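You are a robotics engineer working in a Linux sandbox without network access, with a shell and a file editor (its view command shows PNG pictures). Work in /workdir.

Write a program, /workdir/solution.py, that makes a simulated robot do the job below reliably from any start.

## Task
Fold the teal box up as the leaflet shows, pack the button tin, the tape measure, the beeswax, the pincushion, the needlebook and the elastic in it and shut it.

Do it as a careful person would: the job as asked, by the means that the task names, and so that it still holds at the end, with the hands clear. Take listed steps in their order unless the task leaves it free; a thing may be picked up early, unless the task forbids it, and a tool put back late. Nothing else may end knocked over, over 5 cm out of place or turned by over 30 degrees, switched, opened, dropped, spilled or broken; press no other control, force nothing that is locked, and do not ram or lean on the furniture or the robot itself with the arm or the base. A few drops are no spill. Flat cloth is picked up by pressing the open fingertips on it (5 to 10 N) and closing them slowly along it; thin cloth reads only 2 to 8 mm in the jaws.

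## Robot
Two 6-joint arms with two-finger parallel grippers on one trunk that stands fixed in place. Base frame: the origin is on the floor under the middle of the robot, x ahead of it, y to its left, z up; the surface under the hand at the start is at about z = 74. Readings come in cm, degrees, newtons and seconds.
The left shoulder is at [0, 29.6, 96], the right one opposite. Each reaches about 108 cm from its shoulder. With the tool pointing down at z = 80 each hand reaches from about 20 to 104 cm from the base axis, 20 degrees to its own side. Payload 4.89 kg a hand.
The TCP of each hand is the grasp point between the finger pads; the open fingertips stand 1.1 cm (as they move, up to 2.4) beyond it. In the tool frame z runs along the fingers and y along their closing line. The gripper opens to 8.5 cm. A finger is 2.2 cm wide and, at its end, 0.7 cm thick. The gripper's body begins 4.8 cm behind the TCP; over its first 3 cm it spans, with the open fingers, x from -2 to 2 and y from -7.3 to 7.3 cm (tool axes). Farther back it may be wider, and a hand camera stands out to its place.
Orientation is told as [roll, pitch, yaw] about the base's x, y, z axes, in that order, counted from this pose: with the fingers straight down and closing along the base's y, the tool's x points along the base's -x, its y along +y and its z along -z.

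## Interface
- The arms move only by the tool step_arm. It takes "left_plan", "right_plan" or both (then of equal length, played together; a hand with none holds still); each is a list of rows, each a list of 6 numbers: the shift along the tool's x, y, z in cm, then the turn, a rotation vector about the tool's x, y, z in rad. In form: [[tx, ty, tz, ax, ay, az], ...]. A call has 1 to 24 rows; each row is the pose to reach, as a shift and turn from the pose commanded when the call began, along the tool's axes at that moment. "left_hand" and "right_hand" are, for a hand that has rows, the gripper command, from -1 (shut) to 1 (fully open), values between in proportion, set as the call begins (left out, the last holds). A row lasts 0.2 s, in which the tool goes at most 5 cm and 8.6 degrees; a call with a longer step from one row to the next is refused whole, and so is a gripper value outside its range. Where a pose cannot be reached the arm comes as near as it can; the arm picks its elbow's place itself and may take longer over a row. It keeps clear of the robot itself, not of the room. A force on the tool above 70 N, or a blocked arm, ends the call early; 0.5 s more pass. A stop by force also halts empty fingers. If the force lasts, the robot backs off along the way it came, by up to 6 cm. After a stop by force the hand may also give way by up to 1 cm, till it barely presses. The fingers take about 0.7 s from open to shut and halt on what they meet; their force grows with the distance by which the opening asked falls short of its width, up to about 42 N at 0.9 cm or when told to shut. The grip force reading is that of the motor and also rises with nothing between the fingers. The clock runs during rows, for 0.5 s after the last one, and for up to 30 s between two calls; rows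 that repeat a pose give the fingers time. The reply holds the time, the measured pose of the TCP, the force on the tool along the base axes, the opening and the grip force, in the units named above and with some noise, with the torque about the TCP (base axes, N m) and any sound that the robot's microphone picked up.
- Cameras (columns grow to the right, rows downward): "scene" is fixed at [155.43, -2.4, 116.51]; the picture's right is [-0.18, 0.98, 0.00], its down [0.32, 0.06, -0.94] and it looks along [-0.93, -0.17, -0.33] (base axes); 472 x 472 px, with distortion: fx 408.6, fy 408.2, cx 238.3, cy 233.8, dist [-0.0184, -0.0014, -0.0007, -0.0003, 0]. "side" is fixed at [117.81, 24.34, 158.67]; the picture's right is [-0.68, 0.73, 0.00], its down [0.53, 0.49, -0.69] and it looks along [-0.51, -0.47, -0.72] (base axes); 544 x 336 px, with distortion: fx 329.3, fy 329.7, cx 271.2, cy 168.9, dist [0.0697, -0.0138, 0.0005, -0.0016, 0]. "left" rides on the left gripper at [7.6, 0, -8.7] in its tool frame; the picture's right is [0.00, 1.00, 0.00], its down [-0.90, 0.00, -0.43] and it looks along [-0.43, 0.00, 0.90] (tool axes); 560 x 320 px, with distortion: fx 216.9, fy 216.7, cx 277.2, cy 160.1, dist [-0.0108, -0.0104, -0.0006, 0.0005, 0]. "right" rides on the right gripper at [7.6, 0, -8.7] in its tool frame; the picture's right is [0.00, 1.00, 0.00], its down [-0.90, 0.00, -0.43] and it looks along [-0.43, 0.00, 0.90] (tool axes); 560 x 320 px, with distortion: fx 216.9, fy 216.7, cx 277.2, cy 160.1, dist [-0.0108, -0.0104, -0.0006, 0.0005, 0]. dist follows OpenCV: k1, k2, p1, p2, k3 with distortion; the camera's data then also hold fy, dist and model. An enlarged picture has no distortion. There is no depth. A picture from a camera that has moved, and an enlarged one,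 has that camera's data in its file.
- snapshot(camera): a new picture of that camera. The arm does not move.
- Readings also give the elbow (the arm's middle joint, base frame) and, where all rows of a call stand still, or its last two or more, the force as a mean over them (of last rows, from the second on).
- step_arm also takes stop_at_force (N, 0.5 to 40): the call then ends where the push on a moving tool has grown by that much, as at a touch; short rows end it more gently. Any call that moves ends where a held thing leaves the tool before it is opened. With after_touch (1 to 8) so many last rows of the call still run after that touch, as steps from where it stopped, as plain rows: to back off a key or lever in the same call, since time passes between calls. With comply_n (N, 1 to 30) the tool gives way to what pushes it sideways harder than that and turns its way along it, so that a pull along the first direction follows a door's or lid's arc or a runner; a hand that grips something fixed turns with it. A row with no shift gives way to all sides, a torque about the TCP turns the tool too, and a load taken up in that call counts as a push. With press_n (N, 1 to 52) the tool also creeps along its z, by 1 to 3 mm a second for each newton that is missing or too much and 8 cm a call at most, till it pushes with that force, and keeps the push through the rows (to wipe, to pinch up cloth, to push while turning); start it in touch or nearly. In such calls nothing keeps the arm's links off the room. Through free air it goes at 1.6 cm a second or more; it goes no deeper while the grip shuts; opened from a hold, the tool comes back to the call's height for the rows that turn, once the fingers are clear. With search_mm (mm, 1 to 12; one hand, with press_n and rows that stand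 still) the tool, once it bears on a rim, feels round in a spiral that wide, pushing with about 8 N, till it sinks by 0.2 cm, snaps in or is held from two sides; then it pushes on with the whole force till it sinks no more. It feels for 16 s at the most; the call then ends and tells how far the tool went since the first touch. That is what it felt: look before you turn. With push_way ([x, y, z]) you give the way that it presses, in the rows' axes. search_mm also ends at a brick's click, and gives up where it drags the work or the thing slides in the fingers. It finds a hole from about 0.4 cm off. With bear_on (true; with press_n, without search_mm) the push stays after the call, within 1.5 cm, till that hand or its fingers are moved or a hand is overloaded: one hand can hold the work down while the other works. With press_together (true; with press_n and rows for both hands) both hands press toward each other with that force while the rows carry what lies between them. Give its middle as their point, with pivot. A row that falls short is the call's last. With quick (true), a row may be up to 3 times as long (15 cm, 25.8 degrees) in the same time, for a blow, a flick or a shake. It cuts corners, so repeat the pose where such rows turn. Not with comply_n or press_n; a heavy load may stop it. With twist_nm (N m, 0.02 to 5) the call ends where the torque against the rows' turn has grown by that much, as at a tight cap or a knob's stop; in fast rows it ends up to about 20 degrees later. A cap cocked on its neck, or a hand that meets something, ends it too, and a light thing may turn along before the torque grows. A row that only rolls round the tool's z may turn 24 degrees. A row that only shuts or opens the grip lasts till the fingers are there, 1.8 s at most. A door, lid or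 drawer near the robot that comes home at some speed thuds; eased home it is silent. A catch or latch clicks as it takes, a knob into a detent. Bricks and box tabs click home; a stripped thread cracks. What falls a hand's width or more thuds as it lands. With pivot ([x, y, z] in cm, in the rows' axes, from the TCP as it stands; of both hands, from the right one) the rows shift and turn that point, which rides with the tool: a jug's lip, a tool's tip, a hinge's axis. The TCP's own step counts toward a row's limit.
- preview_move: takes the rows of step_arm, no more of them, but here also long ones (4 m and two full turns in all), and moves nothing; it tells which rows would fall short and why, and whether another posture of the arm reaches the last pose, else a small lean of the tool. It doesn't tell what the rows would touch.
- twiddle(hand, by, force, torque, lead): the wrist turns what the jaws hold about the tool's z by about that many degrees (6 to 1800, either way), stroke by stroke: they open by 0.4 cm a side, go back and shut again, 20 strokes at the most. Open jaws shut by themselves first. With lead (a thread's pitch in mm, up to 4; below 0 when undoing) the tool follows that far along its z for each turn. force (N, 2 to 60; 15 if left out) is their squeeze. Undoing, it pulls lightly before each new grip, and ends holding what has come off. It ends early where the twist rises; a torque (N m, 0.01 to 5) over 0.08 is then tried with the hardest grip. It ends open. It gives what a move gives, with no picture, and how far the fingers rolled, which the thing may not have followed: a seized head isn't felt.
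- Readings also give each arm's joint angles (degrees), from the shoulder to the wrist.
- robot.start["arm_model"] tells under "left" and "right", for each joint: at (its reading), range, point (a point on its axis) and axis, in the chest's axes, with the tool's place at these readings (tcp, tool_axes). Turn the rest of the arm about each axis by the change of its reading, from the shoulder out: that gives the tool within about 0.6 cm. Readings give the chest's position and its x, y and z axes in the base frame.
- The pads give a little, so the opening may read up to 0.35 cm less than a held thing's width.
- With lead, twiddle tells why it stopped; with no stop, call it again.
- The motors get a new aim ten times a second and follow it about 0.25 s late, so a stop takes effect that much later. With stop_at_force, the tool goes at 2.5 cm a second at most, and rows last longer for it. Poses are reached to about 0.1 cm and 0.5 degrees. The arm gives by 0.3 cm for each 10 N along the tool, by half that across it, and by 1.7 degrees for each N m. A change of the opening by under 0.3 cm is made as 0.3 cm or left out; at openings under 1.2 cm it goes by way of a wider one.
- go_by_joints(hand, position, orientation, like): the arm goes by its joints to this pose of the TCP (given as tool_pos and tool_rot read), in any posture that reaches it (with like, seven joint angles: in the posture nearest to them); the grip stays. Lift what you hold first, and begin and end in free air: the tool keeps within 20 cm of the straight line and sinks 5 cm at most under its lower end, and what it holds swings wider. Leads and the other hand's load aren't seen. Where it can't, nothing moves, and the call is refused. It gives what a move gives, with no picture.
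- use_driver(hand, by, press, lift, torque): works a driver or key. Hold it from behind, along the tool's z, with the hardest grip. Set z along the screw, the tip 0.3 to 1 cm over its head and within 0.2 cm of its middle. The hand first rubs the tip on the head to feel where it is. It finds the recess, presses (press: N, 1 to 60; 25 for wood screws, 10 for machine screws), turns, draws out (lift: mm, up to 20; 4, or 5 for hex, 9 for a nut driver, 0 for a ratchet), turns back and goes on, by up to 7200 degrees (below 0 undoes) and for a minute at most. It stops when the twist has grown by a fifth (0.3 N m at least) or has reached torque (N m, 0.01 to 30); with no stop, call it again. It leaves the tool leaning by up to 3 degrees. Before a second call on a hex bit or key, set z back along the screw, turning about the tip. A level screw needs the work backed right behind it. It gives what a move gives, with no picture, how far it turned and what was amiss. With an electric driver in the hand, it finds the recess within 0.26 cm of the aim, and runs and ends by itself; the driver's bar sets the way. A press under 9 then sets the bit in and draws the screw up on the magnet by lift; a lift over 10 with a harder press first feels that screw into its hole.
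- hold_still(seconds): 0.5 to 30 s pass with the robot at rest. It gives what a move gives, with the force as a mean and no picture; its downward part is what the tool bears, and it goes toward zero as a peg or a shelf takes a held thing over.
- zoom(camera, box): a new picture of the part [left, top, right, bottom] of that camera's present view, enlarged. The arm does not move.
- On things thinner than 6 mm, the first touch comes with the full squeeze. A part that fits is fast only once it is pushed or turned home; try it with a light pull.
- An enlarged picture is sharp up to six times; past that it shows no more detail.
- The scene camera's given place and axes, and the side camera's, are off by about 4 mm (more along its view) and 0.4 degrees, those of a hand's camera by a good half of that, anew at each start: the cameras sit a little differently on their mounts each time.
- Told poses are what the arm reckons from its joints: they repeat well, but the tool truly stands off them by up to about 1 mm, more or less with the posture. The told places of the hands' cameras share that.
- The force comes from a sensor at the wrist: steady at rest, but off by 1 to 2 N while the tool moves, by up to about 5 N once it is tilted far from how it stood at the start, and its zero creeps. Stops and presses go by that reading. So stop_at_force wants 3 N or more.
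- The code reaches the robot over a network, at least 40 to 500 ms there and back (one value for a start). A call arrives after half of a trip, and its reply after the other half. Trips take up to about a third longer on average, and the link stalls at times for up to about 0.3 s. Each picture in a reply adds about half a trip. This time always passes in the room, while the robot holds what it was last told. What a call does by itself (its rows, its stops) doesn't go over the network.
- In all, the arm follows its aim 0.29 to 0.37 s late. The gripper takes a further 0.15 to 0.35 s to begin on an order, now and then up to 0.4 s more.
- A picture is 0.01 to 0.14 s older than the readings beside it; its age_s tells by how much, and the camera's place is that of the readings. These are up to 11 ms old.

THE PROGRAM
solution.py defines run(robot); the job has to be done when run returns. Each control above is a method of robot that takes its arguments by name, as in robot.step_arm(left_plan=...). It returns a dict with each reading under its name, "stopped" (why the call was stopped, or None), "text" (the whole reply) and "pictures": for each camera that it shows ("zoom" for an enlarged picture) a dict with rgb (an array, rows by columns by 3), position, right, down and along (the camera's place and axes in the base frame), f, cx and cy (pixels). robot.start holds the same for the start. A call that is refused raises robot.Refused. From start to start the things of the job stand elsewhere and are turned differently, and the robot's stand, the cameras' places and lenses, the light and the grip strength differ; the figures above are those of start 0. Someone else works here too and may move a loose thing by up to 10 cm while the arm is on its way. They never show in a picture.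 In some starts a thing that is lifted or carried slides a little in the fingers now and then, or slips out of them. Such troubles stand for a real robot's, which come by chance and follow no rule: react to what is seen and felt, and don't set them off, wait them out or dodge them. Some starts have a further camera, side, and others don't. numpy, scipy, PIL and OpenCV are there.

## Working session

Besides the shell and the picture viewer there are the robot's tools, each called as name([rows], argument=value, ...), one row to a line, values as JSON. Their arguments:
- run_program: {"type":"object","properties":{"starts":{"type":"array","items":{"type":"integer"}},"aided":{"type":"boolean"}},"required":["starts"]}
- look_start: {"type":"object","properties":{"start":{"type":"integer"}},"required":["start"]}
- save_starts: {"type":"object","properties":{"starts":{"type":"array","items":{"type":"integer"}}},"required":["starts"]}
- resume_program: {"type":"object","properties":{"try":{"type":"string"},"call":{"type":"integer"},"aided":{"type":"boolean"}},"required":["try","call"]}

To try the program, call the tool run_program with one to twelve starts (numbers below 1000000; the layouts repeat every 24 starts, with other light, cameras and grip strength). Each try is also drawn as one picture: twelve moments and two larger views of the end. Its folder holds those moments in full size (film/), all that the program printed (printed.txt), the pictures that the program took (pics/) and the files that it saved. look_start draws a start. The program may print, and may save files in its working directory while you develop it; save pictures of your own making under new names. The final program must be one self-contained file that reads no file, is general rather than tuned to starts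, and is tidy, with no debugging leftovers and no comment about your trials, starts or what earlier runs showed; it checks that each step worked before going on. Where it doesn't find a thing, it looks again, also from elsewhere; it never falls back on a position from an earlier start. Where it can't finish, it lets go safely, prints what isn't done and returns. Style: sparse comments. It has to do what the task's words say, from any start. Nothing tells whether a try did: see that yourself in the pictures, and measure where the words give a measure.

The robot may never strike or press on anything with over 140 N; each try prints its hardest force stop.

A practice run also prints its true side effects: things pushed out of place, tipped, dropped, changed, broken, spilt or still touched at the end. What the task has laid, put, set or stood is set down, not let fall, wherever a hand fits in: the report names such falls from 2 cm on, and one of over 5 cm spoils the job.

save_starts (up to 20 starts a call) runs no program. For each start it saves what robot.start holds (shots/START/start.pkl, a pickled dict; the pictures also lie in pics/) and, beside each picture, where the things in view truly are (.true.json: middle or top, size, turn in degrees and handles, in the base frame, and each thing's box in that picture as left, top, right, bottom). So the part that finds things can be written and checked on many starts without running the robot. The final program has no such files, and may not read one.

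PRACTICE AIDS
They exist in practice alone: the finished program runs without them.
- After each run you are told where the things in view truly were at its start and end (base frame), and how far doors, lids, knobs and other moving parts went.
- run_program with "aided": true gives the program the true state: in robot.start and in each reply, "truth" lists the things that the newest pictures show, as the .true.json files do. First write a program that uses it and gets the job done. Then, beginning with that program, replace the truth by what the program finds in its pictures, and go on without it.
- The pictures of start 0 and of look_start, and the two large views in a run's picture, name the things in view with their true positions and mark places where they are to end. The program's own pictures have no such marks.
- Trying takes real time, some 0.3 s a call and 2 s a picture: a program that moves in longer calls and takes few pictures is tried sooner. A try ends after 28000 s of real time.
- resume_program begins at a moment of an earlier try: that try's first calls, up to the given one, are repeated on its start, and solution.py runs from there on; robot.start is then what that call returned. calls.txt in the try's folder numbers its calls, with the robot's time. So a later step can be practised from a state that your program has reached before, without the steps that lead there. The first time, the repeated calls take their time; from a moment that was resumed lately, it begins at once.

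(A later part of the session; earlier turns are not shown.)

```bash
cd /workdir; sed -n 1,470p dev/job.py
```

```text
BACK = np.array([-8.65, 0, 0.15])


def slant(angle):
    """The direction that leans from upright toward the box's front."""
    return np.array([sind(angle), 0, cosd(angle)])


def on_lid(wall, lid, short):
    """A point on the lid's outer face, so far short of the flap, for the back wall's angle and the lid's slant."""
    return BACK + 5.3 * slant(wall - 90) + (16.3 - short) * slant(lid) + 0.15 * slant(lid - 90)


class Job:
    def __init__(self, robot):
        self.arms = Arms(robot)
        self.eyes = Eyes(robot)
        self.home = self.workplace = self.front_hand = self.holding = None

    @property
    def table(self):
        return self.eyes.table

    @property
    def box(self):
        return self.eyes.box

    @property
    def angle(self):
        return self.eyes.angles

    @property
    def headroom(self):
        return max(13.0, self.eyes.top - self.table.origin[2] + 5.3)

    # Moving about

    def over(self, hand, pose, height=None):
        """The way up, across and down to a pose."""
        (p, R), (q, Q) = self.arms.aim[hand], pose
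        z = self.table.origin[2] + (height or self.headroom)
        up, above = (np.r_[p[:2], max(z, p[2])], R), (np.r_[q[:2], max(z, q[2])], Q)
        return [up] * int(z > p[2]) + self.arms.across(hand, up, above) + [pose] * int(z > q[2])

    def travel(self, hand, pose, height=None, **options):
        if self.holding and self.holding[0] == hand:
            self.release()
        self.arms.go(hand, *self.over(hand, pose, height), **options)
        if self.arms.settle(hand):
            self.arms.go(hand, pose)

    def lift_off(self, hand, by=3.0):
        self.arms.go(hand, self.arms.shifted(hand, by * EZ), step=1.5)

    def hover(self, hand, place, R, height=0.0, **options):
        """Takes a hand to a place over the table, or as far toward it as the arm reaches."""
        p, R = self.table.pose(place, R, (0, 0, 0))
        for _ in range(12):
            if self.arms.chains[hand].reach((p + max(0, height - place[2]) * EZ, R)) is not None:
                break
            p -= 2 * self.table.axes @ EX
        self.travel(hand, (p, R), height, **options)

    def park(self, hand, x=-8.0, y=13.0, z=22.0, **options):
        """Takes a hand up beside the box, keeping the forearm over the mat."""
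        p = self.table.local(self.box.origin) + [x, y * OUTWARD[hand], max(z, self.headroom)]
        p[1] = max(p[1], 13 - MAT[1])
        self.hover(hand, p, attitude(), **options)

    def look(self, hand, x=-8.0, y=8.0):
        for place in ((x, y, 22), (x - 4, 14, 28), (x + 6, 10, 28)):
            self.park(hand, *place, grip=OPEN)
            if self.eyes.follow(self.eyes.shot(hand)):
                return
        raise Trouble('lost sight of the box')

    def bear(self, hand, pose_at, force):
        """Presses down with shut fingers and leaves the push on."""
        arms = self.arms
        zero = arms.force(hand)
        arms.go(hand, pose_at(-0.45), step=0.4)
        f = arms.force(hand) - zero
        if f[2] < 4:
            raise Trouble('nothing under the fingers to hold')
        arms.go(hand, arms.shifted(hand, np.r_[f[:2] * 0.025 * force / f[2], (f[2] - force) * 0.04]), step=0.4)
        arms.go(hand, press_n=force, push_way=(-arms.aim[hand][1][2]).tolist(), bear_on=True); dbg(self, hand, 'hold', 2)

    def hold(self, hand, x, y, force=32.0):
        """Holds the card down on the mat. Once the back is creased, the tray and the lid rock like a see-saw."""
        arms, s, other = self.arms, OUTWARD[hand], OTHER[hand]
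        if not self.in_place(2.0):
            self.place_blank()
        if self.holding == (hand, x, y) and arms.force(hand)[2] > force - 12:
            return
        relieving = self.holding and self.holding[0] == other and self.angle['floor'] > 8
        if not relieving and (self.holding and self.holding[0] == other or self.box.local(arms.aim[other][0])[1] * s > -7):
            self.park(other, x - 5)

        def pose_at(z, tilt=0.0):
            point = BACK + turn(EY, tilt) @ ([x, y * s, CARD + z] - BACK)
            return self.box.pose(point, attitude(-90 * s, 22, s * EY) @ turn(EX, 4), (1.1, 0, TIP))

        raised = self.angle['back wall'] if x < BACK[0] else 0
        self.travel(hand, pose_at(0.5, raised + 5 * (raised > 8)), grip=0)
        if raised > 8:
            self.rock(self.angle['floor'] + raised, 0)
            arms.go(hand, *[pose_at(0.5, tilt) for tilt in np.linspace(raised, 0, 8)], step=1)
        self.holding = hand, x, y
        self.bear(hand, pose_at, force)
        if relieving:
            self.lift_off(other, 4)
            arms.aim[other] = arms.pose(other)

    def rock(self, tray, lid):
        self.eyes.expect('floor', tray)
        self.eyes.expect('back wall', lid)

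    def release(self):
        if self.holding:
            hand, self.holding = self.holding[0], None
            self.lift_off(hand, 4)
            self.arms.aim[hand] = self.arms.pose(hand)

    def back_off(self, hands=HANDS, height=None):
        """Takes the hands up and away from whatever they touch, the one that holds the box last."""
        holder, self.holding = self.holding and self.holding[0], None
        if self.angle['floor'] > 8:
            self.rock(0, self.angle['floor'])
        for hand in sorted(hands, key=lambda h: h == holder):
            self.arms.aim[hand] = self.arms.pose(hand)
            if self.arms.width(hand) > 0.4:
                self.arms.go(hand, grip=self.arms.width(hand) + 1.0, rest=3)
            rise = self.table.origin[2] + (height or self.headroom) - self.arms.aim[hand][0][2]
            if rise > 0:
                self.lift_off(hand, rise)
            self.arms.settle(hand)

    def ensure(self, what, done, action, hand, view=(-8, 8), tries=4):
        """Repeats an action until the pictures show that it has worked."""
        for attempt in range(tries):
            if done():
                return
            try:
                action(attempt)
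            except Trouble as trouble:
                print(f'{what}: {trouble}')
                self.back_off()
                self.park(OTHER[hand], view[0])
            self.look(hand, *view)
        if not done():
            raise Trouble(f'could not {what}')

    # Placing the blank

    def get_bearings(self):
        arms = self.arms
        for yaw in (0, 60, -60):
            arms.move({h: [(arms.aim[h][0], attitude(yaw * OUTWARD[h]))] for h in HANDS})
            if self.eyes.get_bearings([self.eyes.shot(camera) for camera in ('scene', *HANDS)]):
                return
        raise Trouble('could not find the blank on its mat')

    def view_blank(self):
        """Pictures of the flat blank that agree with each other, from four sides."""
        for _ in range(3):
            x, pictures = self.table.local(self.box.origin)[0], []
            for hand, place, yaw in (('left', [x - 8, 2, 30], 0), ('right', [x + 4, -22, 30], 0),
                                     ('left', [x - 8, -3, 26], -90), ('right', [x - 4, -26, 28], 90)):
                self.hover(hand, place, attitude(yaw), 26 if yaw else 34, grip=OPEN)
                pictures.append(self.eyes.shot(hand))
            if self.eyes.find_blank(pictures) and self.eyes.calibrate(pictures):
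                return pictures
        raise Trouble('the pictures of the blank disagree')

    def feel_height(self):
        self.park('right', 4)
        R = turn(EZ, self.table.yaw - self.box.yaw) @ attitude(0, 10, EY)
        self.travel('left', self.box.pose([-17, 5, 2.0], R, (0, FINGER, TIP)), grip=0)
        if not self.arms.feel('left', -3.5 * EZ):
            raise Trouble('could not feel the table')
        height = self.arms.tip('left', (0, FINGER, TIP))[2] - CARD; dbg(self, 'left', 'height %.2f seen %.2f' % (height, self.box.origin[2]))
        self.lift_off('left')
        return height

    def survey(self):
        self.get_bearings()
        pictures = self.view_blank()
        self.eyes.calibrate(pictures, self.feel_height())
        far = self.table.world([MAT[0], -MAT[1] / 2, 0])
        self.front_hand = min(HANDS, key=lambda h: np.linalg.norm(self.arms.chains[h].points[0] - far))
        # The blank is worked along the mat's free side, as near as leaves the arms room behind the lid and beside it.
        x = 36.2 + np.clip(25.2 - self.table.world([1.6, -8.5, 0])[0], 0, 4)
        beside = self.table.local(self.arms.chains['left'].points[0])[:2] - [x - 21, 6]
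        self.home = x, -8.5 - np.clip(31 - np.linalg.norm(beside), 0, 2.7)
        self.work_at(self.home[1])

    def work_at(self, y):
        self.workplace = Frame(self.table.world([self.home[0], y, 0]), self.table.yaw)

    def slide(self):
        """Drags the blank over the mat under two fingertips."""
        arms, box, goal = self.arms, self.box, self.workplace
        shift, by = goal.origin - box.origin, wrap(goal.yaw - box.yaw)
        front, back, y = (10, -17, 5) if self.angle['left side'] < 20 else (3, -22, -1)
        spots = {self.front_hand: [front, y], OTHER[self.front_hand]: [back, y]}
        from_leaflets = MAT[1] + self.table.local(box.world([spots['right'][0], 0, 0]))[1]
        spots['right'][1] = np.clip(19 - from_leaflets, -abs(y), abs(y))

        def pose(hand, frame, z):
            R = turn(EZ, self.table.yaw - box.yaw) @ attitude(0, 20 if hand == 'left' else 5, EY)
            return frame.pose([*spots[hand], z], R, (0, FINGER * (hand == 'left'), TIP))

        self.park(self.front_hand, 4)
        for hand in reversed(spots):
            self.travel(hand, pose(hand, box, 1.2), grip=0)
        arms.move({h: [pose(h, box, CARD - 0.4)] for h in HANDS}, step=0.5); dbg(self, 'left', 'slide', 2); dbg(self, 'right', 'slide', 2)
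        frames = [Frame(box.origin + shift * t, box.yaw + by * t) for t in np.linspace(0, 1.04, 16)]
        ways = {h: [pose(h, f, CARD - 0.4) for f in frames] for h in HANDS}
        for way in ways.values():
            # The card lags a little behind the fingers.
            last = way[-1][0] - way[-3][0]
            way.append((way[-1][0] + 0.4 * last / max(np.linalg.norm(last), 0.08), way[-1][1]))
        arms.move(ways, rest=1)
        arms.move({h: [arms.shifted(h, 3 * EZ)] for h in HANDS}, step=1.5)
        self.eyes.box = goal
        self.park(self.front_hand, 4)

    def in_place(self, slack=1.0):
        off = self.workplace.local(self.box.origin) / slack
        return -0.7 < off[0] < 1.2 and -0.7 < off[1] < 1.1 and abs(wrap(self.box.yaw - self.table.yaw)) < 2.5 * slack

    def place_blank(self):
        for slack in (1.0, 1.0, 1.0, 1.5, 2.0):
            if self.in_place(slack):
                return
            if 'floor' in self.eyes.loose:
                self.carry_tray()
            else:
                self.slide()
            self.look(OTHER[self.front_hand], -14)
        if not self.in_place(2.0):
            raise Trouble('the blank does not follow the fingers')

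    # Folding

    def catch_edge(self, hand, at, length, out, push=15.0):
        """Slides a finger along the mat against a panel's edge; gives its height, the edge's place and the arm's give.

        A panel that already stands up a little offers no edge, and gives None.
        """
        arms, box, lean = self.arms, self.box, -4
        self.travel(hand, at(length + 0.8, 0.8, lean), grip=0)
        zero = arms.force(hand)
        for v in (-0.1, -0.4):
            # The lean keeps all but the fingertip's leading edge off the mat.
            arms.go(hand, at(length + 0.8, v, lean), step=0.3)
            f = (arms.force(hand) - zero)[2]
            if f > 2.0:
                v += 0.03 * (f - 2.5)
                break
        if v > 0.3:
            raise Trouble('the finger came down on the card')
        u = length - 0.5
        for _ in range(4):
            arms.go(hand, at(u, v, lean), step=0.3)
            f = (arms.force(hand) - zero) @ box.axes @ out
            if f > push - 1.5:
                give = (arms.pose(hand)[0] - at(u, v, lean)[0]) @ box.axes @ out; dbg(self, hand, 'edge v %.2f shift %.2f' % (v, u + give - length), 2)
                return v, u + give - length, give
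            u -= GIVE * (push - f)
        return None

    def lift_edge(self, hand, at, length, out):
        """Lifts a flat panel by friction on its edge and lets it spring back part of the way."""
        caught = self.catch_edge(hand, at, length, out)
        if not caught:
            return
        v, shift, give = caught
        up = [at(shift + (length - give) * cosd(a), v + length * sind(a)) for a in range(4, 61, 4)]
        back = [at(shift + (length + r) * cosd(a), v + length * sind(a)) for a, r in ((52, -0.2), (44, 0), (36, 0.4), (30, 1.6))]
        self.arms.go(hand, *up, *back, step=1)

    def fold_panel(self, hand, name, hinge, out, length, angle, yaw=0.0, dwell=0.0):
        """Lifts a panel and pushes it over to `angle` by its outer face, which leaves a crease."""
        arms, box = self.arms, self.box
        hinge = np.r_[hinge, 0.0]
        nail = TIP * EZ - FINGER * attitude(yaw).T @ out
        r, now = length - 1.15, self.angle[name]

        def at(u, v, lean=0.0):
            return box.pose(hinge + u * out + v * EZ, attitude(yaw, lean, out), nail)

        def shove(a):
            if a < 90:
                return at(length * cosd(a) + 0.15 * sind(a), length * sind(a) - 1.0)
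            return at(r * cosd(a) + 0.15 * sind(a), 0.15 + r * sind(a) - 0.15 * cosd(a), (a - 90) / 5)

        first = max(22, min(now, 90) - 15)
        if now < 30:
            self.lift_edge(hand, at, length, out)
        else:
            self.travel(hand, at(length + 1.0, length + 1.0), grip=0)
        self.eyes.expect(name, 0.58 * angle)
        arms.go(hand, at(length + 1.0, max(1.0, length * sind(first) - 1.0)),
                *map(shove, np.arange(first, angle, 8)), shove(angle), step=1.2, rest=1); dbg(self, hand, 'fold', 2)
        if dwell:
            arms.wait(dwell)
        arms.go(hand, *map(shove, np.linspace(angle, 55, 7)), at(length, length + 2), step=2)

    def stretch(self, hand, point, R=DOWN):
        """The further lean toward the robot that a hand needs to work at a point of the box."""
        for lean in range(0, 25, 2):
            if self.arms.chains[hand].reach(self.box.pose(point, turn(EY, -lean) @ R)) is not None:
                return turn(EY, -lean)
        raise Trouble('the box is out of reach')

    def start_ear(self, hand, end, now):
        """Turns an ear part of the way between the jaws, which keep its wall from tipping in and its tip off the floor."""
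        arms, box, s = self.arms, self.box, OUTWARD[hand]
        root = np.array([8.35 * end, 9.65 * s, 0.0])
        stretch = self.stretch(hand, root + [3 * end, 2 * s, 8])

        def at(angle, z=1.7, lean=9.0):
            wall, ear = turn(EX, -s * lean), turn(EZ, -s * end * angle)
            return box.pose(root + wall @ ear @ [3.4 * end, 0, z], wall @ ear @ stretch @ DOWN)

        first = now if now > 4 else -18
        self.travel(hand, at(first, 2.2, 2), 10, grip=6.4)
        arms.go(hand, at(first, lean=5), grip=1.4, rest=3)
        arms.go(hand, at(first + 5), grip=0.8, rest=2)
        arms.go(hand, *map(at, np.arange(first + 10, 70, 6)), *map(at, range(60, 35, -7))); dbg(self, hand, 'turned', 2)
        arms.go(hand, at(39), at(39), at(39, 7.5), grip=3.4, step=1.5)

    def fold_ear(self, hand, end, pinch):
        """Sweeps an ear round with one finger and pinches it flat against its side wall."""
        arms, box, s = self.arms, self.box, OUTWARD[hand]
        root, span = np.array([8.35 * end, 9.65 * s, 0.0]), 7.0

        def at(along, inward, width=span, z=2.3):
            point = root + [end * along, -s * inward, z]
            return box.pose(point, self.stretch(hand, point + 4 * EZ) @ DOWN, (0, 0, tip_reach(width)))

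        def sweep(a):
            # The finger rises as it goes, which carries the ear's tip over the slots in the floor.
            back = 0.75 * np.interp(a, [70, 110], [1, 0])
            return at(4.2 * cosd(a) + 1.1 * sind(a), 4.2 * sind(a) - back - span / 2, z=np.interp(a, [40, 110], [2.8, 3.8]))

        self.travel(hand, sweep(0), 10, grip=span)
        if arms.go(hand, *map(sweep, range(10, 131, 10)), at(-3.6, -0.2, z=3.2), step=1.5, stop_at_force=12):
            raise Trouble('the ear is caught')
        arms.go(hand, at(-3.6, 0.4, pinch), grip=pinch, rest=5); dbg(self, hand, 'pinched', 2)
        arms.go(hand, *[arms.aim[hand]] * 3, at(-3.6, 1.3, 3.3), at(-3.6, 1.3, 3.3, z=8.0), grip=3.3, step=1.2)

    def fold_side(self, hand):
        side, s = f'{hand} side', OUTWARD[hand]

        def wall(attempt):
            self.hold(OTHER[hand], 0, 4.5)
            self.fold_panel(hand, side, [0, 9.65 * s], s * EY, 5.35, min(168, 161 + 4 * attempt), dwell=3 + 3 * attempt)

        self.ensure(f'fold up the {side}', lambda: self.angle[side] > 80, wall, hand)

    def fold_ears(self, hand):
        ears = {1: f'{hand} front ear', -1: f'{hand} back ear'}

        def turn_in(attempt):
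            self.hold(OTHER[hand], 0, 4.5)
            for end, ear in ears.items():
                now = self.angle[ear]
                if now < 78:
                    self.eyes.expect(ear, 90)
                    if now < 30:
                        self.start_ear(hand, end, now)
                    self.fold_ear(hand, end, max(0.9, 1.4 - 0.2 * attempt))

        self.ensure(f'turn in the {hand} ears', lambda: all(self.angle[e] >= 78 for e in ears.values()), turn_in, hand)

    def lift_front(self):
        """Hooks a leaning finger under the front panels where they overhang the table, and swings them up."""
        arms, hand = self.arms, 'left'

        def at(out, up, angle=0.0):
            point = [8.65, 9.3, 0] + turn(EY, -angle) @ [7.4, 0, 0] + [0, out, up]
            return self.box.pose(point, attitude(0, 40, EY), (1.1, -FINGER, TIP - 1.4))

        self.travel(hand, at(1.8, 2.0), grip=0)
        if arms.go(hand, at(1.8, -0.3), at(0.1, -0.3), step=0.4, stop_at_force=8):
            raise Trouble('there is no room under the card')
        self.eyes.expect('front wall', 29); dbg(self, hand, 'under', 2)
        arms.go(hand, *[at(0, 0, a) for a in range(0, 69, 4)], step=1); dbg(self, hand, 'lifted', 2)
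        arms.go(hand, *[at(0, 0, a) for a in (60, 50, 40, 30)], at(2.0, 0, 26), step=1)

    def roll_front(self, hand, dwell):
        """Pushes the front wall upright against the sides, then the inner wall over its top and down."""
        arms, now = self.arms, self.angle['front wall']

        def at(x, z, lean=0.0):
            return self.box.pose([x, 2.2 * OUTWARD[hand], z], attitude(-90 * OUTWARD[hand], lean, EX))

        def wall(a, clear=0.0):
            return at(8.65 + 11.15 * cosd(a) + 0.15 * sind(a) + FINGER + clear, 11.15 * sind(a) - 1.0)

        def inner(a):
            nail = FINGER * np.clip((90 - a) / 10, -1, 1)
            return at(8.65 - 4.6 * sind(a) + 0.15 * cosd(a) + nail, 5.5 + 4.6 * cosd(a) + 0.15 * sind(a), min(0, 90 - a) / 5)

        self.travel(hand, wall(now - 6, 1.5), grip=0)
        self.eyes.expect('front wall', 45)
        self.eyes.expect('wall top', 75)
        arms.go(hand, *map(wall, np.arange(now - 6, 90, 6)), step=1.2); dbg(self, hand, 'upright', 2)
        arms.go(hand, *map(inner, range(0, 146, 8)), step=1.2, rest=1); dbg(self, hand, 'over', 2)
        arms.wait(dwell)
        arms.go(hand, *map(inner, range(136, 60, -12)), at(6, 12), at(10, 14), step=1.5)

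    def tuck_front(self, hand):
        """Pushes the front wall up with one finger, rolls the inner wall over with the other and pinches it home."""
        arms, box = self.arms, self.box
        yaw = -90 * OUTWARD[hand]
        outward = attitude(yaw).T @ EX

        def at(x, z, width, lean=0.0):
            return box.pose([x, 0, z], attitude(yaw, lean, EX), outward * width / 2 + tip_reach(width) * EZ)

        def wall(a):
            return at(8.65 + 4.4 * cosd(a) + 0.15 * sind(a), 0.15 + 4.4 * sind(a) - 0.15 * cosd(a), 8.0,
                      np.interp(a, [30, 80], [25, 42]))

        now = self.angle['front wall']
        lean = np.interp(now, [30, 80], [25, 42])
        beside = [8.65, 0, 0.15] + 5.35 * slant(90 - now) + 1.5 * slant(90 + lean)
        self.travel(hand, at(*(beside + 4.5 * slant(lean))[::2], 8.0, lean), grip=8.0)
        arms.go(hand, at(*(beside - slant(lean))[::2], 8.0, lean), *map(wall, np.linspace(now - 8, 90, 8)), step=1.2)
        arms.go(hand, at(9.0, 4.55, 6.4, 42), grip=6.4, rest=2)
        arms.go(hand, at(9.0, 4.55, 4.2, 42), grip=4.2, rest=2)
        arms.go(hand, at(8.8, 4.5, 4.2, 15), at(8.8, 4.4, 4.2), swing=5)
        arms.go(hand, at(8.8, 3.3, 4.2), step=0.4); dbg(self, hand, 'down', 2)
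        for width, z in ((3.5, 2.7), (2.8, 2.2)):
            arms.go(hand, at(8.9, z, width), grip=width, rest=3); dbg(self, hand, 'narrow', 2)
            if arms.width(hand) > width + 0.6:
                raise Trouble('the inner wall got from under the finger')
        arms.go(hand, at(8.85, 0.9, 2.8), step=0.4); dbg(self, hand, 'low', 2)
        x = 8.85
        for _ in range(4):
            arms.go(hand, at(x, 0.9, arms.width(hand) - 0.4), grip=0, rest=5); dbg(self, hand, 'shut', 1)
            if arms.width(hand) < 0.4:
                raise Trouble('the wall is not between the fingers')
            if arms.width(hand) < 1.15:
                break
            # The tabs drag on the floor: pulling out and up works them toward their slots.
            width = arms.width(hand) - 0.5
            arms.go(hand, at(x + 0.35, 1.1, width, 3), at(x + 0.65, 1.3, width, 6), at(x + 1.05, 1.5, width, 9),
                    step=0.1, swing=1.0, rest=5); dbg(self, hand, 'pulled', 1)
            arms.go(hand, at(x + 0.5, 1.2, arms.width(hand)), step=0.3, rest=2)
            x = box.local(arms.tip(hand))[0] + arms.width(hand) / 2
            arms.go(hand, at(x, 0.9, arms.width(hand)), grip=arms.width(hand) + 0.5, rest=3)
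        else:
            raise Trouble('the tabs did not reach their slots')
        arms.go(hand, at(x + 0.1, 0.5, 1.0), step=0.2, rest=4); dbg(self, hand, 'pushed', 1)
        for name in ('front wall', 'wall top', 'inner wall'):
            self.eyes.expect(name, 90)
        arms.go(hand, grip=3.5, rest=3)
        self.lift_off(hand, 7)

    def seat_front(self, hand):
        R = attitude(-90 * OUTWARD[hand])
        self.travel(hand, self.box.pose([8.3, 0, 6.4], R), grip=0)
        zero = self.arms.force(hand)
        self.arms.go(hand, self.box.pose([8.3, 0, 4.6], R), step=0.4, rest=4); dbg(self, hand, 'seat', 1)
```

```bash
cd /workdir; sed -n 470,900p dev/job.py
```

```text
        self.arms.go(hand, self.box.pose([8.3, 0, 4.6], R), step=0.4, rest=4); dbg(self, hand, 'seat', 1)
        if (self.arms.force(hand) - zero)[2] < 8:
            raise Trouble('the front wall gave way')
        self.lift_off(hand)

    def raise_front(self):
        def lift(_):
            self.place_blank()
            self.hold('right', 0, 4.5)
            self.lift_front()

        self.work_at(-5.6)
        self.ensure('raise the front wall', lambda: self.angle['front wall'] > 18, lift, 'left', (0, 17))
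        self.work_at(self.home[1])
        self.place_blank()

    def fold_front(self):
        hand = self.front_hand

        def bend():
            return self.angle['wall top'] + self.angle['inner wall']

        def roll(attempt):
            self.hold(OTHER[hand], -3.3, 4.5, 44)
            if bend() < 55:
                self.roll_front(hand, 3 + 3 * attempt)
            else:
                self.tuck_front(hand)

        def rolled():
            return self.angle['front wall'] > 80 and bend() > 168

        self.ensure('roll the front wall over the ears', rolled, roll, hand, (0, 17), 6)
        self.seat_front(hand)
        self.look(hand)
        if not rolled():
            raise Trouble('the front wall sprang open')
        self.eyes.lock_tray()

    def by_side(self, hand, tilt, frame=None, above=0.0):
        """The pose that has a side wall between the fingertips, with the tray tilted about its back crease."""
        point = BACK + turn(EY, -tilt) @ ([11.0, 9.65 * OUTWARD[hand], 3.5] + above * slant(25))
        return (frame or self.box).pose(point, attitude(0, 25 - tilt, EX))

    def take_side(self, hand):
        arms, tilt = self.arms, self.angle['floor']
        self.travel(hand, self.by_side(hand, tilt, above=6), grip=4.0)
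        arms.go(hand, self.by_side(hand, tilt), step=1.5)
        arms.go(hand, grip=0, rest=3); dbg(self, hand, 'side', 2)
        return tilt

    def leave_side(self, hand, tilt):
        self.arms.go(hand, *[self.arms.aim[hand]] * 3, self.by_side(hand, tilt, above=6), grip=4.0, step=2)

    def fold_back(self):
        """Squares the back wall to the floor by tipping the tray, so that the lid stays flat for its own folds."""
        hand = self.front_hand

        def tip(attempt):
            self.hold(OTHER[hand], -22, 3.5)
            now = self.take_side(hand)
            self.rock(25, 0)
            self.arms.go(hand, *[self.by_side(hand, a) for a in (*np.arange(now + 6, 85, 6), 88, 88, 88)]); dbg(self, hand, 'tipped', 2)
            self.arms.go(hand, *[self.by_side(hand, a) for a in range(81, 24, -7)])
            self.leave_side(hand, 25)

        self.ensure('fold the back wall', lambda: self.angle['floor'] + self.angle['back wall'] > 17, tip, hand, (-12, 8))

    def crease_lid(self):
        def wing(hand):
            def action(attempt):
                self.hold(OTHER[hand], {'left': -19.5, 'right': -22}[hand], 3.5)
                self.fold_panel(hand, f'{hand} wing', [-20.7, 9.2 * OUTWARD[hand]], OUTWARD[hand] * EY, 4.3, 170,
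                                dwell=3 + 4 * attempt)
            return action

        def flap(attempt):
            self.hold('right', -19.5, 3.5)
            self.fold_panel('left', 'flap', [-30.25, 0], -EX, 4.35, 92 + 8 * attempt, yaw=-90)

        for hand in ('right', 'left'):
            self.ensure(f'fold the {hand} wing', lambda: self.angle[f'{hand} wing'] > 87, wing(hand), hand, (-24, 8))
        self.ensure("fold the lid's flap", lambda: self.angle['flap'] > 42, flap, 'left', (-26, 8))

    def carry_tray(self):
        """Takes the tray by a side wall, swings it down on the mat and slides it to the workplace."""
        hand = 'left'
        if self.holding and self.holding[0] == hand:
            self.back_off()
            self.look(hand)
        arms, box, goal = self.arms, self.box, self.workplace
        tilt = self.take_side(hand)
        self.park(OTHER[hand], -18, 16)
        self.rock(0, tilt + self.angle['back wall'])
        frames = [Frame(box.origin + (goal.origin - box.origin) * t, box.yaw + wrap(goal.yaw - box.yaw) * t)
                  for t in np.linspace(0, 1, 6)]
        arms.go(hand, *[self.by_side(hand, a) for a in np.linspace(tilt, 0, 8)],
                *[self.by_side(hand, 0, frame) for frame in frames], rest=1); dbg(self, hand, 'carried', 2)
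        self.eyes.box = goal
        self.leave_side(hand, 0)

    def stand_tray(self):
        # The corner that is held while the lid is shut has to stand on the mat, and clear of the leaflets.
        self.work_at(-11.2 if self.front_hand == 'right' else -8.5)
        self.ensure('stand the tray on the mat', lambda: self.angle['floor'] < 5 and self.in_place(1.3),
                    lambda _: self.carry_tray(), 'left', (-18, 8))
        self.eyes.lock_floor()
        self.park(OTHER[self.front_hand], -16, 32)

    # Packing

    def reaching(self, point, yaw, lean, width):
        """The pose that has a thing, standing at `point`, between the fingertips."""
        toward = turn(EZ, yaw) @ EX
        R = attitude(yaw, lean, toward)
        return point - 0.8 * sind(lean) * toward + (0.25 + 1.1 * sind(lean)) * EZ - tip_reach(width) * R[:, 2], R

    def arm_room(self, hand, q):
        """How far the forearm and the wrist stay from the leaflets that stand along the mat's right side."""
        joints = self.table.local(self.arms.chains[hand].forward(q)[2][2:]) + MAT[1] * EY
        _, y, z = np.linspace(*joints[:2], 9).T
        return min(np.hypot(y + 6, np.maximum(0, z - 26.5)).min(), (joints[1:] @ [0, 0.89, 0.45]).min() + 1)

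    def finger_room(self, name, pose, span):
        """The gap between the open fingers and the other things or the box."""
        outline = [(x, s * (span / 2 + y), tip_reach(span) - z) for x in (-1.2, 1.2) for s in (1, -1)
                   for y, z in ((0, 0), (0.9, 0), (0.9, 1.6), (0.9, 3.2), (3, 4.6), (3, 6))]
        points = pose[0] + outline @ pose[1].T
        gaps = [(np.abs(self.box.local(points) - [-10, 0, 0]) - [18.8, 9.8, 5.7]).max(1)]
        gaps += [np.maximum(distance_to(n, other, points), points[:, 2] - other.point[2] - 2.2)
                 for n, other in self.eyes.things.items() if n != name]
        return np.min(gaps)

    def choose_grasp(self, hand, name, seen):
        """The turn, lean and opening that reach a thing with the forearm and the fingers clear of the rest."""
        thing, chain, options = THINGS[name], self.arms.chains[hand], []
        natural = heading(chain.points[0] - seen.point)
        for yaw in natural + np.arange(-90, 91, 3):
            grips = [(thing.width, 0, 0.5)]
            if thing.length:
                askew = abs(wrap(yaw - seen.yaw, 180))
                grips = [(thing.width, askew, 0.2), (thing.length, 90 - askew, 1.5)]
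            for width, askew, weight in grips:
                for play in (2.2, 1.2):
                    span = width / cosd(askew) + 2.2 * sind(askew) + play
                    if askew < 26 and span <= OPEN:
                        cost = weight * abs(yaw - natural) + 3 * askew - 25 * play
                        options += [(cost + 1.5 * abs(lean - thing.lean - 4), Grasp(yaw, lean, span, width))
                                    for lean in range(2, 55, 4)]
        roll = chain.solve(self.reaching(self.box.origin, self.placing_yaw(hand, name), thing.lean, thing.width))[5]
        best = np.inf, None
        for cost, grasp in sorted(options):
            if cost > best[0]:
                break
            p, R = self.reaching(seen.point, *grasp[:3])
            cost += 150 * max(0, 0.5 - self.finger_room(name, (p, R), grasp.span))
            q = chain.reach((p, R)) if cost < best[0] else None
            if q is not None and self.arm_room(hand, q) > 6.9 and chain.reach((p + 7 * EZ, R)) is not None:
                best = min(best, (cost + 40 * max(0, 9 - self.arm_room(hand, q)) + 60 * (q[5] * roll < 0), grasp))
        if best[1] is None:
            raise Trouble(f'the {name} is out of reach')
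        return best[1]

    def placing_yaw(self, hand, name):
        return self.box.yaw - OUTWARD[hand] * THINGS[name].yaw

    def spot(self, name):
        x, y = THINGS[name].spot
        return self.box.world([x, -OUTWARD[self.front_hand] * y, CARD])

    def confirm(self, hand, name, before, slack):
        seen = self.eyes.find(self.eyes.shot(hand), name)
        if seen is None or np.linalg.norm((seen.point - before.point)[:2]) > slack or abs(wrap(seen.yaw - before.yaw, 180)) > 12:
            raise Trouble('it is not where it was')
        return seen

    def pick(self, hand, name):
        arms, seen = self.arms, self.eyes.things[name]
        grasp = yaw, lean, span, width = self.choose_grasp(hand, name, seen)
        self.travel(hand, self.reaching(seen.point + 7 * EZ, yaw, lean, span), 10, grip=span)
        seen = self.confirm(hand, name, seen, 2.0)
        level = self.reaching(seen.point, yaw, lean, span)
        arms.go(hand, (level[0] + 4.5 * EZ, level[1]), (level[0] + 2.8 * EZ, level[1]), step=1.5)
        if not arms.feel(hand, -4.2 * EZ, step=0.4):
            raise Trouble('nothing under the fingers')
        ground = seen.point + (arms.pose(hand)[0] - level[0] + 0.25)[2] * EZ; dbg(self, hand, 'ground %.2f yaw %.0f lean %.0f span %.1f' % (ground[2], yaw, lean, span), 1)
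        self.confirm(hand, name, seen, 0.8)
        if ground[2] > self.table.origin[2] + 1.4:
            raise Trouble('a finger came down on something')
        arms.go(hand, self.reaching(ground, yaw, lean, width))
        arms.go(hand, grip=width - 0.6, rest=4); dbg(self, hand, 'gripped gf %.0f' % arms.reply[hand + '_gripper_force'], 1)
        if not width - 0.52 < arms.width(hand) < width + 0.6:
            raise Trouble('it is not between the fingers')
        return grasp

    def set_down(self, hand, depth):
        arms = self.arms
        arms.feel(hand, -depth * EZ, 3.5, step=0.4, carrying=True); dbg(self, hand, 'set', 1)
        arms.go(hand, grip=arms.width(hand) + 0.8, rest=3)
        self.lift_off(hand, 7.5)

    def put(self, hand, name, grasp):
        arms, held = self.arms, self.arms.width(hand)
        lean = grasp.lean + np.clip(np.clip(grasp.lean, THINGS[name].lean, THINGS[name].lean + 8) - grasp.lean, -18, 18)
        up = arms.shifted(hand, 3.0 * EZ)
        above = self.reaching(self.spot(name) + 7.0 * EZ, self.placing_yaw(hand, name), lean, grasp.width)
        way = [(np.r_[p[:2], np.interp(self.box.local(p)[0], [14, 22], [above[0][2], up[0][2]])], R)
               for p, R in arms.across(hand, up, above)]
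        del self.eyes.things[name]
        try:
            arms.go(hand, up, (np.r_[up[0][:2], way[0][0][2]], up[1]), step=0.8, carrying=True)
            arms.go(hand, *way, step=4.8, carrying=True); dbg(self, hand, 'above', 2)
            arms.go(hand, arms.shifted(hand, -3.2 * EZ), step=1.0, carrying=True)
        except Trouble:
            arms.wait(0.5)
            if arms.width(hand) > held - 0.3:
                self.set_down(hand, 9.0)
            raise
        if arms.width(hand) < held - 0.3:
            raise Trouble('it slipped out')
        self.set_down(hand, 4.4)

    def intrusion(self, name):
        """The shift, in the box's axes, that takes a thing out of the way of the lid's wings and flap."""
        outline = self.box.local(outline_of(name, self.eyes.things[name]))[:, :2]
        return np.maximum(0, [-9, -8.7] - outline.min(0)) - np.maximum(0, outline.max(0) - [7.4, 8.7])

    def nudge(self, hand, name):
        """Drags a thing that lies against a wall clear of it, under one fingertip."""
        arms, shift = self.arms, self.intrusion(name)
        shift = np.r_[shift + 0.7 * np.sign(shift), 0]
        top = self.box.local(self.eyes.things[name].point) + 0.5 * np.sign(shift) + 4.5 * EZ
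        self.travel(hand, self.box.pose(top, attitude(-90 * OUTWARD[hand], 8, -EX)), grip=0)
        arms.feel(hand, -3.4 * EZ, step=0.4)
        arms.go(hand, arms.shifted(hand, -0.2 * EZ), arms.shifted(hand, self.box.axes @ shift - 0.2 * EZ), step=0.4)
        self.lift_off(hand, 6)

    def overlook(self, x):
        """Looks down on the box, the board beyond it or the mat between them."""
        hand = self.front_hand
        lean = np.interp(x, [45, 66], [0, 38])
        place = [x, np.interp(x, [45, 66], [-10, -20]), np.interp(x, [45, 66], [20, 16])]
        self.hover(hand, place, attitude(180 + 20 * OUTWARD[hand], lean, -EX), 14, grip=OPEN)
        picture = self.eyes.shot(hand)
        self.eyes.list_things(picture)
        if x < 45 and not self.eyes.follow(picture):
            self.look(hand)

    def search(self, name):
        for x in (66, 40, 54, 62, 46):
            if name not in self.eyes.things:
                self.overlook(x)
        return name in self.eyes.things

    def in_box(self, name):
        return name in self.eyes.things and (np.abs(self.box.local(self.eyes.things[name].point)[:2]) < [8.0, 9.2]).all()

    def pack(self, name):
        arms, hand = self.arms, self.front_hand
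        for _ in range(8):
            if not self.search(name):
                raise Trouble(f'could not find the {name}')
            if self.in_box(name) and not self.intrusion(name).any():
                return
            try:
                if self.in_box(name):
                    self.nudge(hand, name)
                else:
                    self.put(hand, name, self.pick(hand, name))
                self.overlook(40)
            except Trouble as trouble:
                print(f'pack the {name}: {trouble}')
                self.back_off([hand], 9)
        if not self.in_box(name):
            raise Trouble(f'could not pack the {name}')

    def check_contents(self):
        for name in THINGS:
            if self.search(name):
                self.pack(name)
            else:
                print(f'The {name} went into the box but is now hidden.')

    # Shutting

    def hold_corner(self, hand):
        s = OUTWARD[hand]
        R = attitude(-90 * s, 20, s * EY)
        R = self.stretch(hand, [10.0, 9.6 * s, self.headroom], R) @ R

        def pose_at(z):
            return self.box.pose([8.4, 9.65 * s, 5.6 + z], R, (-0.5, 0, TIP))

        self.travel(hand, pose_at(0.6), grip=0)
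        self.holding = hand, 8.4, 9.65
        self.bear(hand, pose_at, 22.0)

    def back_up(self, hand):
        """Moves a hand from the front corner round to the back wall, as a stop."""
        arms, box, s = self.arms, self.box, OUTWARD[hand]
        self.release()
        R = turn(EX, -14 * s) @ attitude(-90 * s, 34, -EX)
        nail = attitude(-90 * s).T @ EX * FINGER + TIP * EZ
        arms.go(hand, box.pose([5, 15 * s, 12], attitude(-90 * s, 12, s * EY)), box.pose([-14, 14 * s, 11], R),
                box.pose([-12, 0, 7], R))
        arms.settle(hand)
        arms.go(hand, box.pose([-10.5, 0, 4.0], R, nail), box.pose([-8.8, 0, 4.0], R, nail), step=1)

    def lid_pose(self, point, lean, width):
        """The front hand's pose that has its rear fingertip at a point."""
        yaw = -90 * OUTWARD[self.front_hand]
        return self.box.pose(point, attitude(yaw, lean, EX), attitude(yaw).T @ EX * -width / 2 + tip_reach(width) * EZ)

    def lid_slant(self):
        return self.angle['back wall'] + self.angle['lid'] - 90

    def tip_lid(self):
        """Pushes the lid up and over with one finger of the open hand, while the other hand holds the box."""
        arms, hand, wall_now, lid_now = self.arms, self.front_hand, self.angle['back wall'], self.lid_slant()

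        def behind(wall, lid, back=0.0, up=0.0):
            # Only the fingertip goes behind the lid at first, so that the flap stays out of the fingers' links.
            lean = np.interp(lid, [-30, 0], [-32, -20])
            point = on_lid(wall, lid, np.interp(lid, [-60, -30, 0, 30], [0.4, 1.0, 1.8, 3.0]))
            # A left hand keeps to the left, from under the right arm's elbow.
            point[1] = np.interp(lid, [0, 50], [6, 0]) * (hand == 'left')
            return self.lid_pose(point + up * slant(lean) - back * slant(lean + 90), lean, OPEN)

        lids = np.r_[np.arange(lid_now - 2, 58, 5), 60]
        walls = np.interp(lids, [lids[0], max(0, lids[0] + 15)], [wall_now - 2, 88])
        self.travel(hand, behind(walls[0], lids[0], 2.5, 6), 26, grip=OPEN)
        self.hold_corner(OTHER[hand])
        arms.go(hand, behind(walls[0], lids[0], 2.5), step=1.5); dbg(self, hand, 'near', 2)
        self.eyes.expect('back wall', 55)
        self.eyes.expect('lid', 55)
        arms.go(hand, *map(behind, walls, lids)); dbg(self, hand, 'lid60', 1)

    def lead_flap(self):
        """Bends the flap with the front finger and leads it in behind the front wall."""
        arms, hand, width = self.arms, self.front_hand, 4.4

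        def astride(lid, flap):
            hinge = on_lid(88, lid, 0)
            front = hinge - 0.15 * slant(lid - 90) + 2.9 * slant(lid + flap) + 0.15 * slant(lid + flap - 90)
            lean = lid - 90 + np.degrees(np.arcsin((hinge - front) @ slant(lid - 90) / width))
            return self.lid_pose(front - width * slant(90 + lean), lean, width)

        arms.go(hand, self.lid_pose(on_lid(89, 60, 2.5), -15, width), grip=width, step=0.7, rest=2)
        arms.go(hand, astride(61, 60), astride(63, 80), astride(65, 93), astride(67, 108), swing=4, rest=2); dbg(self, hand, 'flap', 1)
        arms.go(hand, *[astride(a, 108) for a in range(70, 79, 2)], step=0.4); dbg(self, hand, 'in', 1)
        arms.go(hand, self.lid_pose(on_lid(89, 79, 4.2), -20, width), swing=5)

    def shut_lid(self, _):
        arms, hand, other = self.arms, self.front_hand, OTHER[self.front_hand]
        wide_open = self.lid_slant() < 50
        if wide_open:
            self.tip_lid()
            self.back_up(other)
            self.lead_flap()
        else:
            self.travel(hand, self.lid_pose(on_lid(89, self.lid_slant() - 8, 4.2), -20, 4.4), grip=4.4)
        arms.go(hand, *[self.lid_pose(on_lid(89, a, 4.2), -20, 4.4) for a in (83, 87, 90)], step=1, rest=5); dbg(self, hand, 'shut', 1)
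        for name in ('back wall', 'lid', 'flap'):
            self.eyes.expect(name, 90)
        self.lift_off(hand, 8)
        if wide_open:
            arms.go(other, *[arms.shifted(other, self.box.axes @ by) for by in (-3 * EX, [-5, 12 * OUTWARD[other], 4])])
            self.park(other, -12, 24)

    def shut(self):
        self.ensure('shut the lid', lambda: self.lid_slant() > 84, self.shut_lid, self.front_hand, tries=3)

    def steps(self):
        return [('find the blank', self.survey),
                ('slide the blank into reach', self.place_blank),
                *[(f'fold up the {hand} side', partial(self.fold_side, hand)) for hand in HANDS],
                *[(f'turn in the {hand} ears', partial(self.fold_ears, hand)) for hand in HANDS[::-1]],
                ('raise the front wall', self.raise_front),
                ('roll the inner wall in', self.fold_front),
                ('fold the back wall', self.fold_back),
                ("fold the lid's wings and flap", self.crease_lid),
                ('stand the tray on the mat', self.stand_tray),
                *[(f'pack the {name}', partial(self.pack, name)) for name in THINGS],
                ('check the contents', self.check_contents),
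                ('shut the lid', self.shut)]

    def recover(self):
        """Frees both hands, as far as the arms allow."""
        for hands in (HANDS, HANDS[::-1], HANDS):
            try:
                return self.back_off(hands)
            except Trouble as trouble:
                print(f'Backing off: {trouble}')

    def work(self, steps):
        for i, (what, step) in enumerate(steps):
            for attempt in range(3):
                try:
                    if attempt and self.workplace:
                        self.park(OTHER[self.front_hand], -12, 20)
                        self.look(self.front_hand)
                    step()
                    break
                except Exception as trouble:
                    print(f'Trying to {what}: {trouble}')
                    self.recover()
            else:
                print('Not done: ' + '; '.join(what for what, _ in steps[i:]))
                return
        print('The box is folded, packed and shut.')


def run(robot):
    job = Job(robot)
    job.work(job.steps())
```

```bash
cd /workdir; cat dev/core.py dev/things.py
```

```text
"""Folds the teal mailer box, packs the six sewing things in it and shuts the lid.

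Lengths are in cm and angles in degrees. The box's frame has its origin on the mat under the middle of the
floor, x toward the front wall and y to the left. The table's frame has its origin at the mat's near left corner.
"""
import re
from collections import namedtuple
from functools import partial

import cv2
import numpy as np
from scipy.spatial.transform import Rotation

HANDS = ('left', 'right')
OTHER = {'left': 'right', 'right': 'left'}
OUTWARD = {'left': 1, 'right': -1}
EX, EY, EZ = np.eye(3)
DOWN = np.diag([-1.0, 1.0, -1.0])
CARD = 0.3
TIP = 2.35
FINGER = 0.6
GIVE = 0.05
OPEN = 8.4


class Trouble(Exception):
    pass


def sind(a):
    return np.sin(np.radians(a))


def cosd(a):
    return np.cos(np.radians(a))


def wrap(a, period=360):
    return (a + period / 2) % period - period / 2


def heading(v):
    return float(np.degrees(np.arctan2(v[1], v[0])))


def turn(axis, degrees):
    return Rotation.from_rotvec(np.radians(degrees) * np.asarray(axis, float)).as_matrix()


def rotvec(R):
    return Rotation.from_matrix(R).as_rotvec()


def attitude(yaw=0.0, lean=0.0, toward=EY):
    """Fingers down, turned by yaw, with the wrist leaning toward a level direction."""
    return turn(np.cross(EZ, toward), lean) @ turn(EZ, yaw) @ DOWN


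def yaw_and_tilt(R):
    q = Rotation.from_matrix(R @ DOWN).as_quat()
    yaw = 2 * np.degrees(np.arctan2(q[2], q[3]))
    return yaw, np.degrees(rotvec(turn(EZ, -yaw) @ R @ DOWN))


def apart(one, other, distance, angle):
    return np.linalg.norm(one[0] - other[0]) > distance or np.linalg.norm(rotvec(one[1].T @ other[1])) > np.radians(angle)


def tip_reach(width):
    """How far the fingertips stand beyond the TCP at an opening."""
    return float(np.interp(width, [0, 2, 4, 6, 7.5, 8.5], [2.35, 2.36, 2.19, 1.85, 1.45, 1.08]))


class Frame:
    def __init__(self, origin, yaw):
        self.origin, self.yaw = np.array(origin, float), float(yaw)
        self.axes = turn(EZ, yaw)

    def world(self, p):
        return self.origin + np.asarray(p, float) @ self.axes.T

    def local(self, p):
        return (np.asarray(p, float) - self.origin) @ self.axes

    def pose(self, point, R, offset=(0, 0, TIP)):
        """The TCP pose that puts the tool's point `offset` at `point` with attitude R."""
        R = self.axes @ R
        return self.world(point) - R @ np.asarray(offset, float), R


class Chain:
    """One arm's kinematics, in the base frame."""
    JOINTS = [0, 1, 3, 4, 5, 6]

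    def __init__(self, start, hand):
        model = start['arm_model'][hand]
        chest, axes = np.array(start['chest position']), np.array(start['chest axes'])
        self.at, self.range, points, directions = (np.array(model[k], float)[self.JOINTS]
                                                   for k in ('at', 'range', 'point', 'axis'))
        self.points, self.directions = chest + points @ axes, directions @ axes
        self.sense = np.sign(self.directions[0, 2])
        self.tool = chest + np.array(model['tcp']) @ axes, (np.array(model['tool_axes']) @ axes).T

    def forward(self, q):
        R, t, points, directions = np.eye(3), np.zeros(3), [], []
        for point, direction, by in zip(self.points, self.directions, q - self.at):
            points.append(R @ point + t)
            directions.append(R @ direction)
            Q = turn(directions[-1], by)
            R, t = Q @ R, Q @ (t - points[-1]) + points[-1]
        return R @ self.tool[0] + t, R @ self.tool[1], np.array(points), np.array(directions)

    def solve(self, pose):
        """The joint angles for a pose, or None if it is out of reach."""
        q = self.at.copy()
        q[0] += self.sense * wrap(heading(pose[0] - self.points[0]) - heading(self.tool[0] - self.points[0]))
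        q[5] = wrap(q[0] - self.sense * yaw_and_tilt(pose[1])[0])
        stretched = 0
        for _ in range(60):
            p, R, points, directions = self.forward(q)
            miss = np.r_[pose[0] - p, 30 * rotvec(pose[1] @ R.T)]
            if np.linalg.norm(miss) < 0.05:
                q[5] = wrap(q[5])
                return q
            J = np.c_[np.cross(directions, p - points), 30 * directions].T
            miss *= min(1, 10 / np.linalg.norm(miss))
            q += np.degrees(np.linalg.solve(J.T @ J + 0.5 * np.eye(6), J.T @ miss))
            q[:5] = np.clip(q[:5], *self.range[:5].T)
            stretched += q[2] < 6
            if stretched > 3:
                break
        return None

    def reach(self, pose):
        """The joint angles for a pose that leaves the joints some play, or None."""
        q = self.solve(pose)
        return q if q is not None and 13 < q[2] < 157 and abs(q[5]) < self.range[5, 1] - 1.5 else None


class Arms:
    def __init__(self, robot):
        self.robot, self.reply = robot, robot.start
        self.chains = {h: Chain(robot.start, h) for h in HANDS}
        self.aim = {h: self.pose(h) for h in HANDS}

    def pose(self, hand):
        R = Rotation.from_euler('xyz', self.reply[hand + '_tool_rot'], degrees=True).as_matrix()
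        return np.array(self.reply[hand + '_tool_pos'], float), R @ DOWN

    def tip(self, hand, offset=(0, 0, TIP)):
        p, R = self.pose(hand)
        return p + R @ np.asarray(offset, float)

    def force(self, hand):
        return np.array(self.reply[hand + '_ft_force'], float)

    def width(self, hand):
        return self.reply[hand + '_grip_width']

    def rows(self, hand, way, step, swing):
        rows, (p, R) = [], self.aim[hand]
        for q, Q in way:
            w = np.degrees(rotvec(R.T @ Q))
            n = max(1, int(np.ceil(max(np.linalg.norm(q - p) / step, np.linalg.norm(w) / swing) - 1e-6)))
            rows += [(p + (q - p) * i / n, R @ turn(w, i / n)) for i in range(1, n + 1)]
            p, R = q, Q
        return rows

    def play(self, rows, options):
        plans = {}
        for hand, poses in rows.items():
            p, R = self.aim[hand]
            plans[hand + '_plan'] = [np.r_[R.T @ (q - p), rotvec(R.T @ Q)].tolist() for q, Q in poses]
        try:
            self.reply = self.robot.step_arm(**plans, **options)
        except self.robot.Refused as refusal:
            raise Trouble(refusal) from None
        stopped = self.reply['stopped']
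        for hand, poses in rows.items():
            if f'{hand} hand out of reach' in self.reply['text'] and apart(self.pose(hand), poses[-1], 1.2, 4):
                stopped = stopped or f'the {hand} hand fell short'
        for hand, poses in rows.items():
            p, R = self.pose(hand) if stopped else poses[-1]
            self.aim[hand] = p, poses[-1][1] if stopped and 'as was asked' in stopped else R
        return stopped

    def move(self, ways, step=4.0, swing=7.5, rest=0, grip=None, carrying=False, **options):
        """Plays the ways (lists of TCP poses) of one or both hands; says whether a wanted touch ended them."""
        for hand, width in (grip or {}).items():
            options[hand + '_hand'] = float(np.clip(width / 4.25 - 1, -1, 1))
        ways = {h: list(way) + [way[-1]] * rest for h, way in ways.items()}
        for _ in range(40):
            rows = {h: self.rows(h, way, step, swing) for h, way in ways.items()}
            count = max(map(len, rows.values()))
            rows = {h: r + [r[-1]] * (count - len(r)) for h, r in rows.items()}
            done = min(count, 24)
            stopped = self.play({h: r[:done] for h, r in rows.items()}, options)
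            if stopped and 'left the tool' in stopped and not carrying:
                # Card that slides between the fingers counts as a lost hold; the way goes on.
                row = re.search(r'stopped in row (\d+)', self.reply['text'])
                done = min(int(row.group(1)), count) - 1 if row else 0
            elif stopped and 'as was asked' in stopped:
                return True
            elif stopped:
                raise Trouble(stopped)
            if done == count:
                return False
            ways = {h: r[done:] for h, r in rows.items()}
        raise Trouble('the arm keeps stopping')

    def go(self, hand, *way, grip=None, **options):
        return self.move({hand: way or [self.aim[hand]]}, grip=None if grip is None else {hand: grip}, **options)

    def across(self, hand, start, end):
        """The straight way between two poses or, where the arm or its wrist cannot follow that, the way of the joints."""
        chain = self.chains[hand]
        a, b = chain.solve(start), chain.solve(end)
        if b is None:
            raise Trouble('a place is out of reach')
        if a is None:
            a = np.array(self.reply[hand + '_joint angles'])[Chain.JOINTS]
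        first, last = (np.hstack([p, *yaw_and_tilt(R)]) for p, R in (start, end))
        roughly = first[3] + chain.sense * (b[0] - b[5] - a[0] + a[5])
        last[3] = roughly + wrap(last[3] - roughly)
        n = int(max(np.linalg.norm((last - first)[:3]) / 3.9, np.linalg.norm((last - first)[3:]) / 7.3)) + 1
        way = [(s[:3], turn(EZ, s[3]) @ turn(s[4:], 1) @ DOWN) for s in np.linspace(first, last, n + 1)[1:]]
        if abs(last[3] - first[3]) < 200 and all(chain.reach(pose) is not None for pose in way[1:-1:2]):
            return way
        shares = np.linspace(0, 1, n + 2)[1:-1]
        poses = [chain.forward(a + (b - a) * t)[:2] for t in shares]
        return [(np.r_[p[:2], first[2] + (last[2] - first[2]) * t], R) for t, (p, R) in zip(shares, poses)] + [end]

    def settle(self, hand):
        """In free air: takes the measured pose for the commanded one, if they have drifted apart."""
        drifted = apart(self.pose(hand), self.aim[hand], 0.15, 0.8)
        if drifted:
            self.aim[hand] = self.pose(hand)
        return drifted

    def shifted(self, hand, by):
        p, R = self.aim[hand]
        return p + by, R

    def feel(self, hand, by, force=4.0, step=0.3, **options):
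        """Moves until a touch; says whether there was one."""
        return self.go(hand, self.shifted(hand, by), step=step, stop_at_force=force, **options)

    def wait(self, seconds):
        self.reply = self.robot.hold_still(seconds=seconds)


Thing = namedtuple('Thing', 'width length height spot yaw lean')
THINGS = {
    'button tin': Thing(4.6, 0, 1.9, (3.2, -5.3), 132, 29),
    'tape measure': Thing(4.6, 0, 1.7, (-0.45, -0.3), 172, 10),
    'beeswax': Thing(3.8, 0, 1.7, (0.9, 5.8), 246, 26),
    'pincushion': Thing(4.6, 0, 2.0, (4.4, 1.8), 171, 15),
    'needlebook': Thing(3.8, 5.6, 1.7, (-4.1, -4.85), 41, 25),
    'elastic': Thing(3.0, 5.6, 1.7, (-4.5, 3.8), 183, 8),
}
MAT = (87.0, 40.7)
Seen = namedtuple('Seen', 'point yaw')
Grasp = namedtuple('Grasp', 'yaw lean span width')


def outline_of(name, seen):
    thing = THINGS[name]
    if thing.length:
        flat = np.array([[1, 1, 0], [-1, 1, 0], [-1, -1, 0], [1, -1, 0]]) * [thing.length / 2, thing.width / 2, 0]
    else:
        flat = np.array([[cosd(a), sind(a), 0] for a in range(0, 360, 15)]) * thing.width / 2
    return Frame(*seen).world(flat)


def distance_to(name, seen, points):
    outline = np.float32(outline_of(name, seen)[:, :2])
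    return np.array([-cv2.pointPolygonTest(outline, (float(x), float(y)), True) for x, y, _ in points])
```

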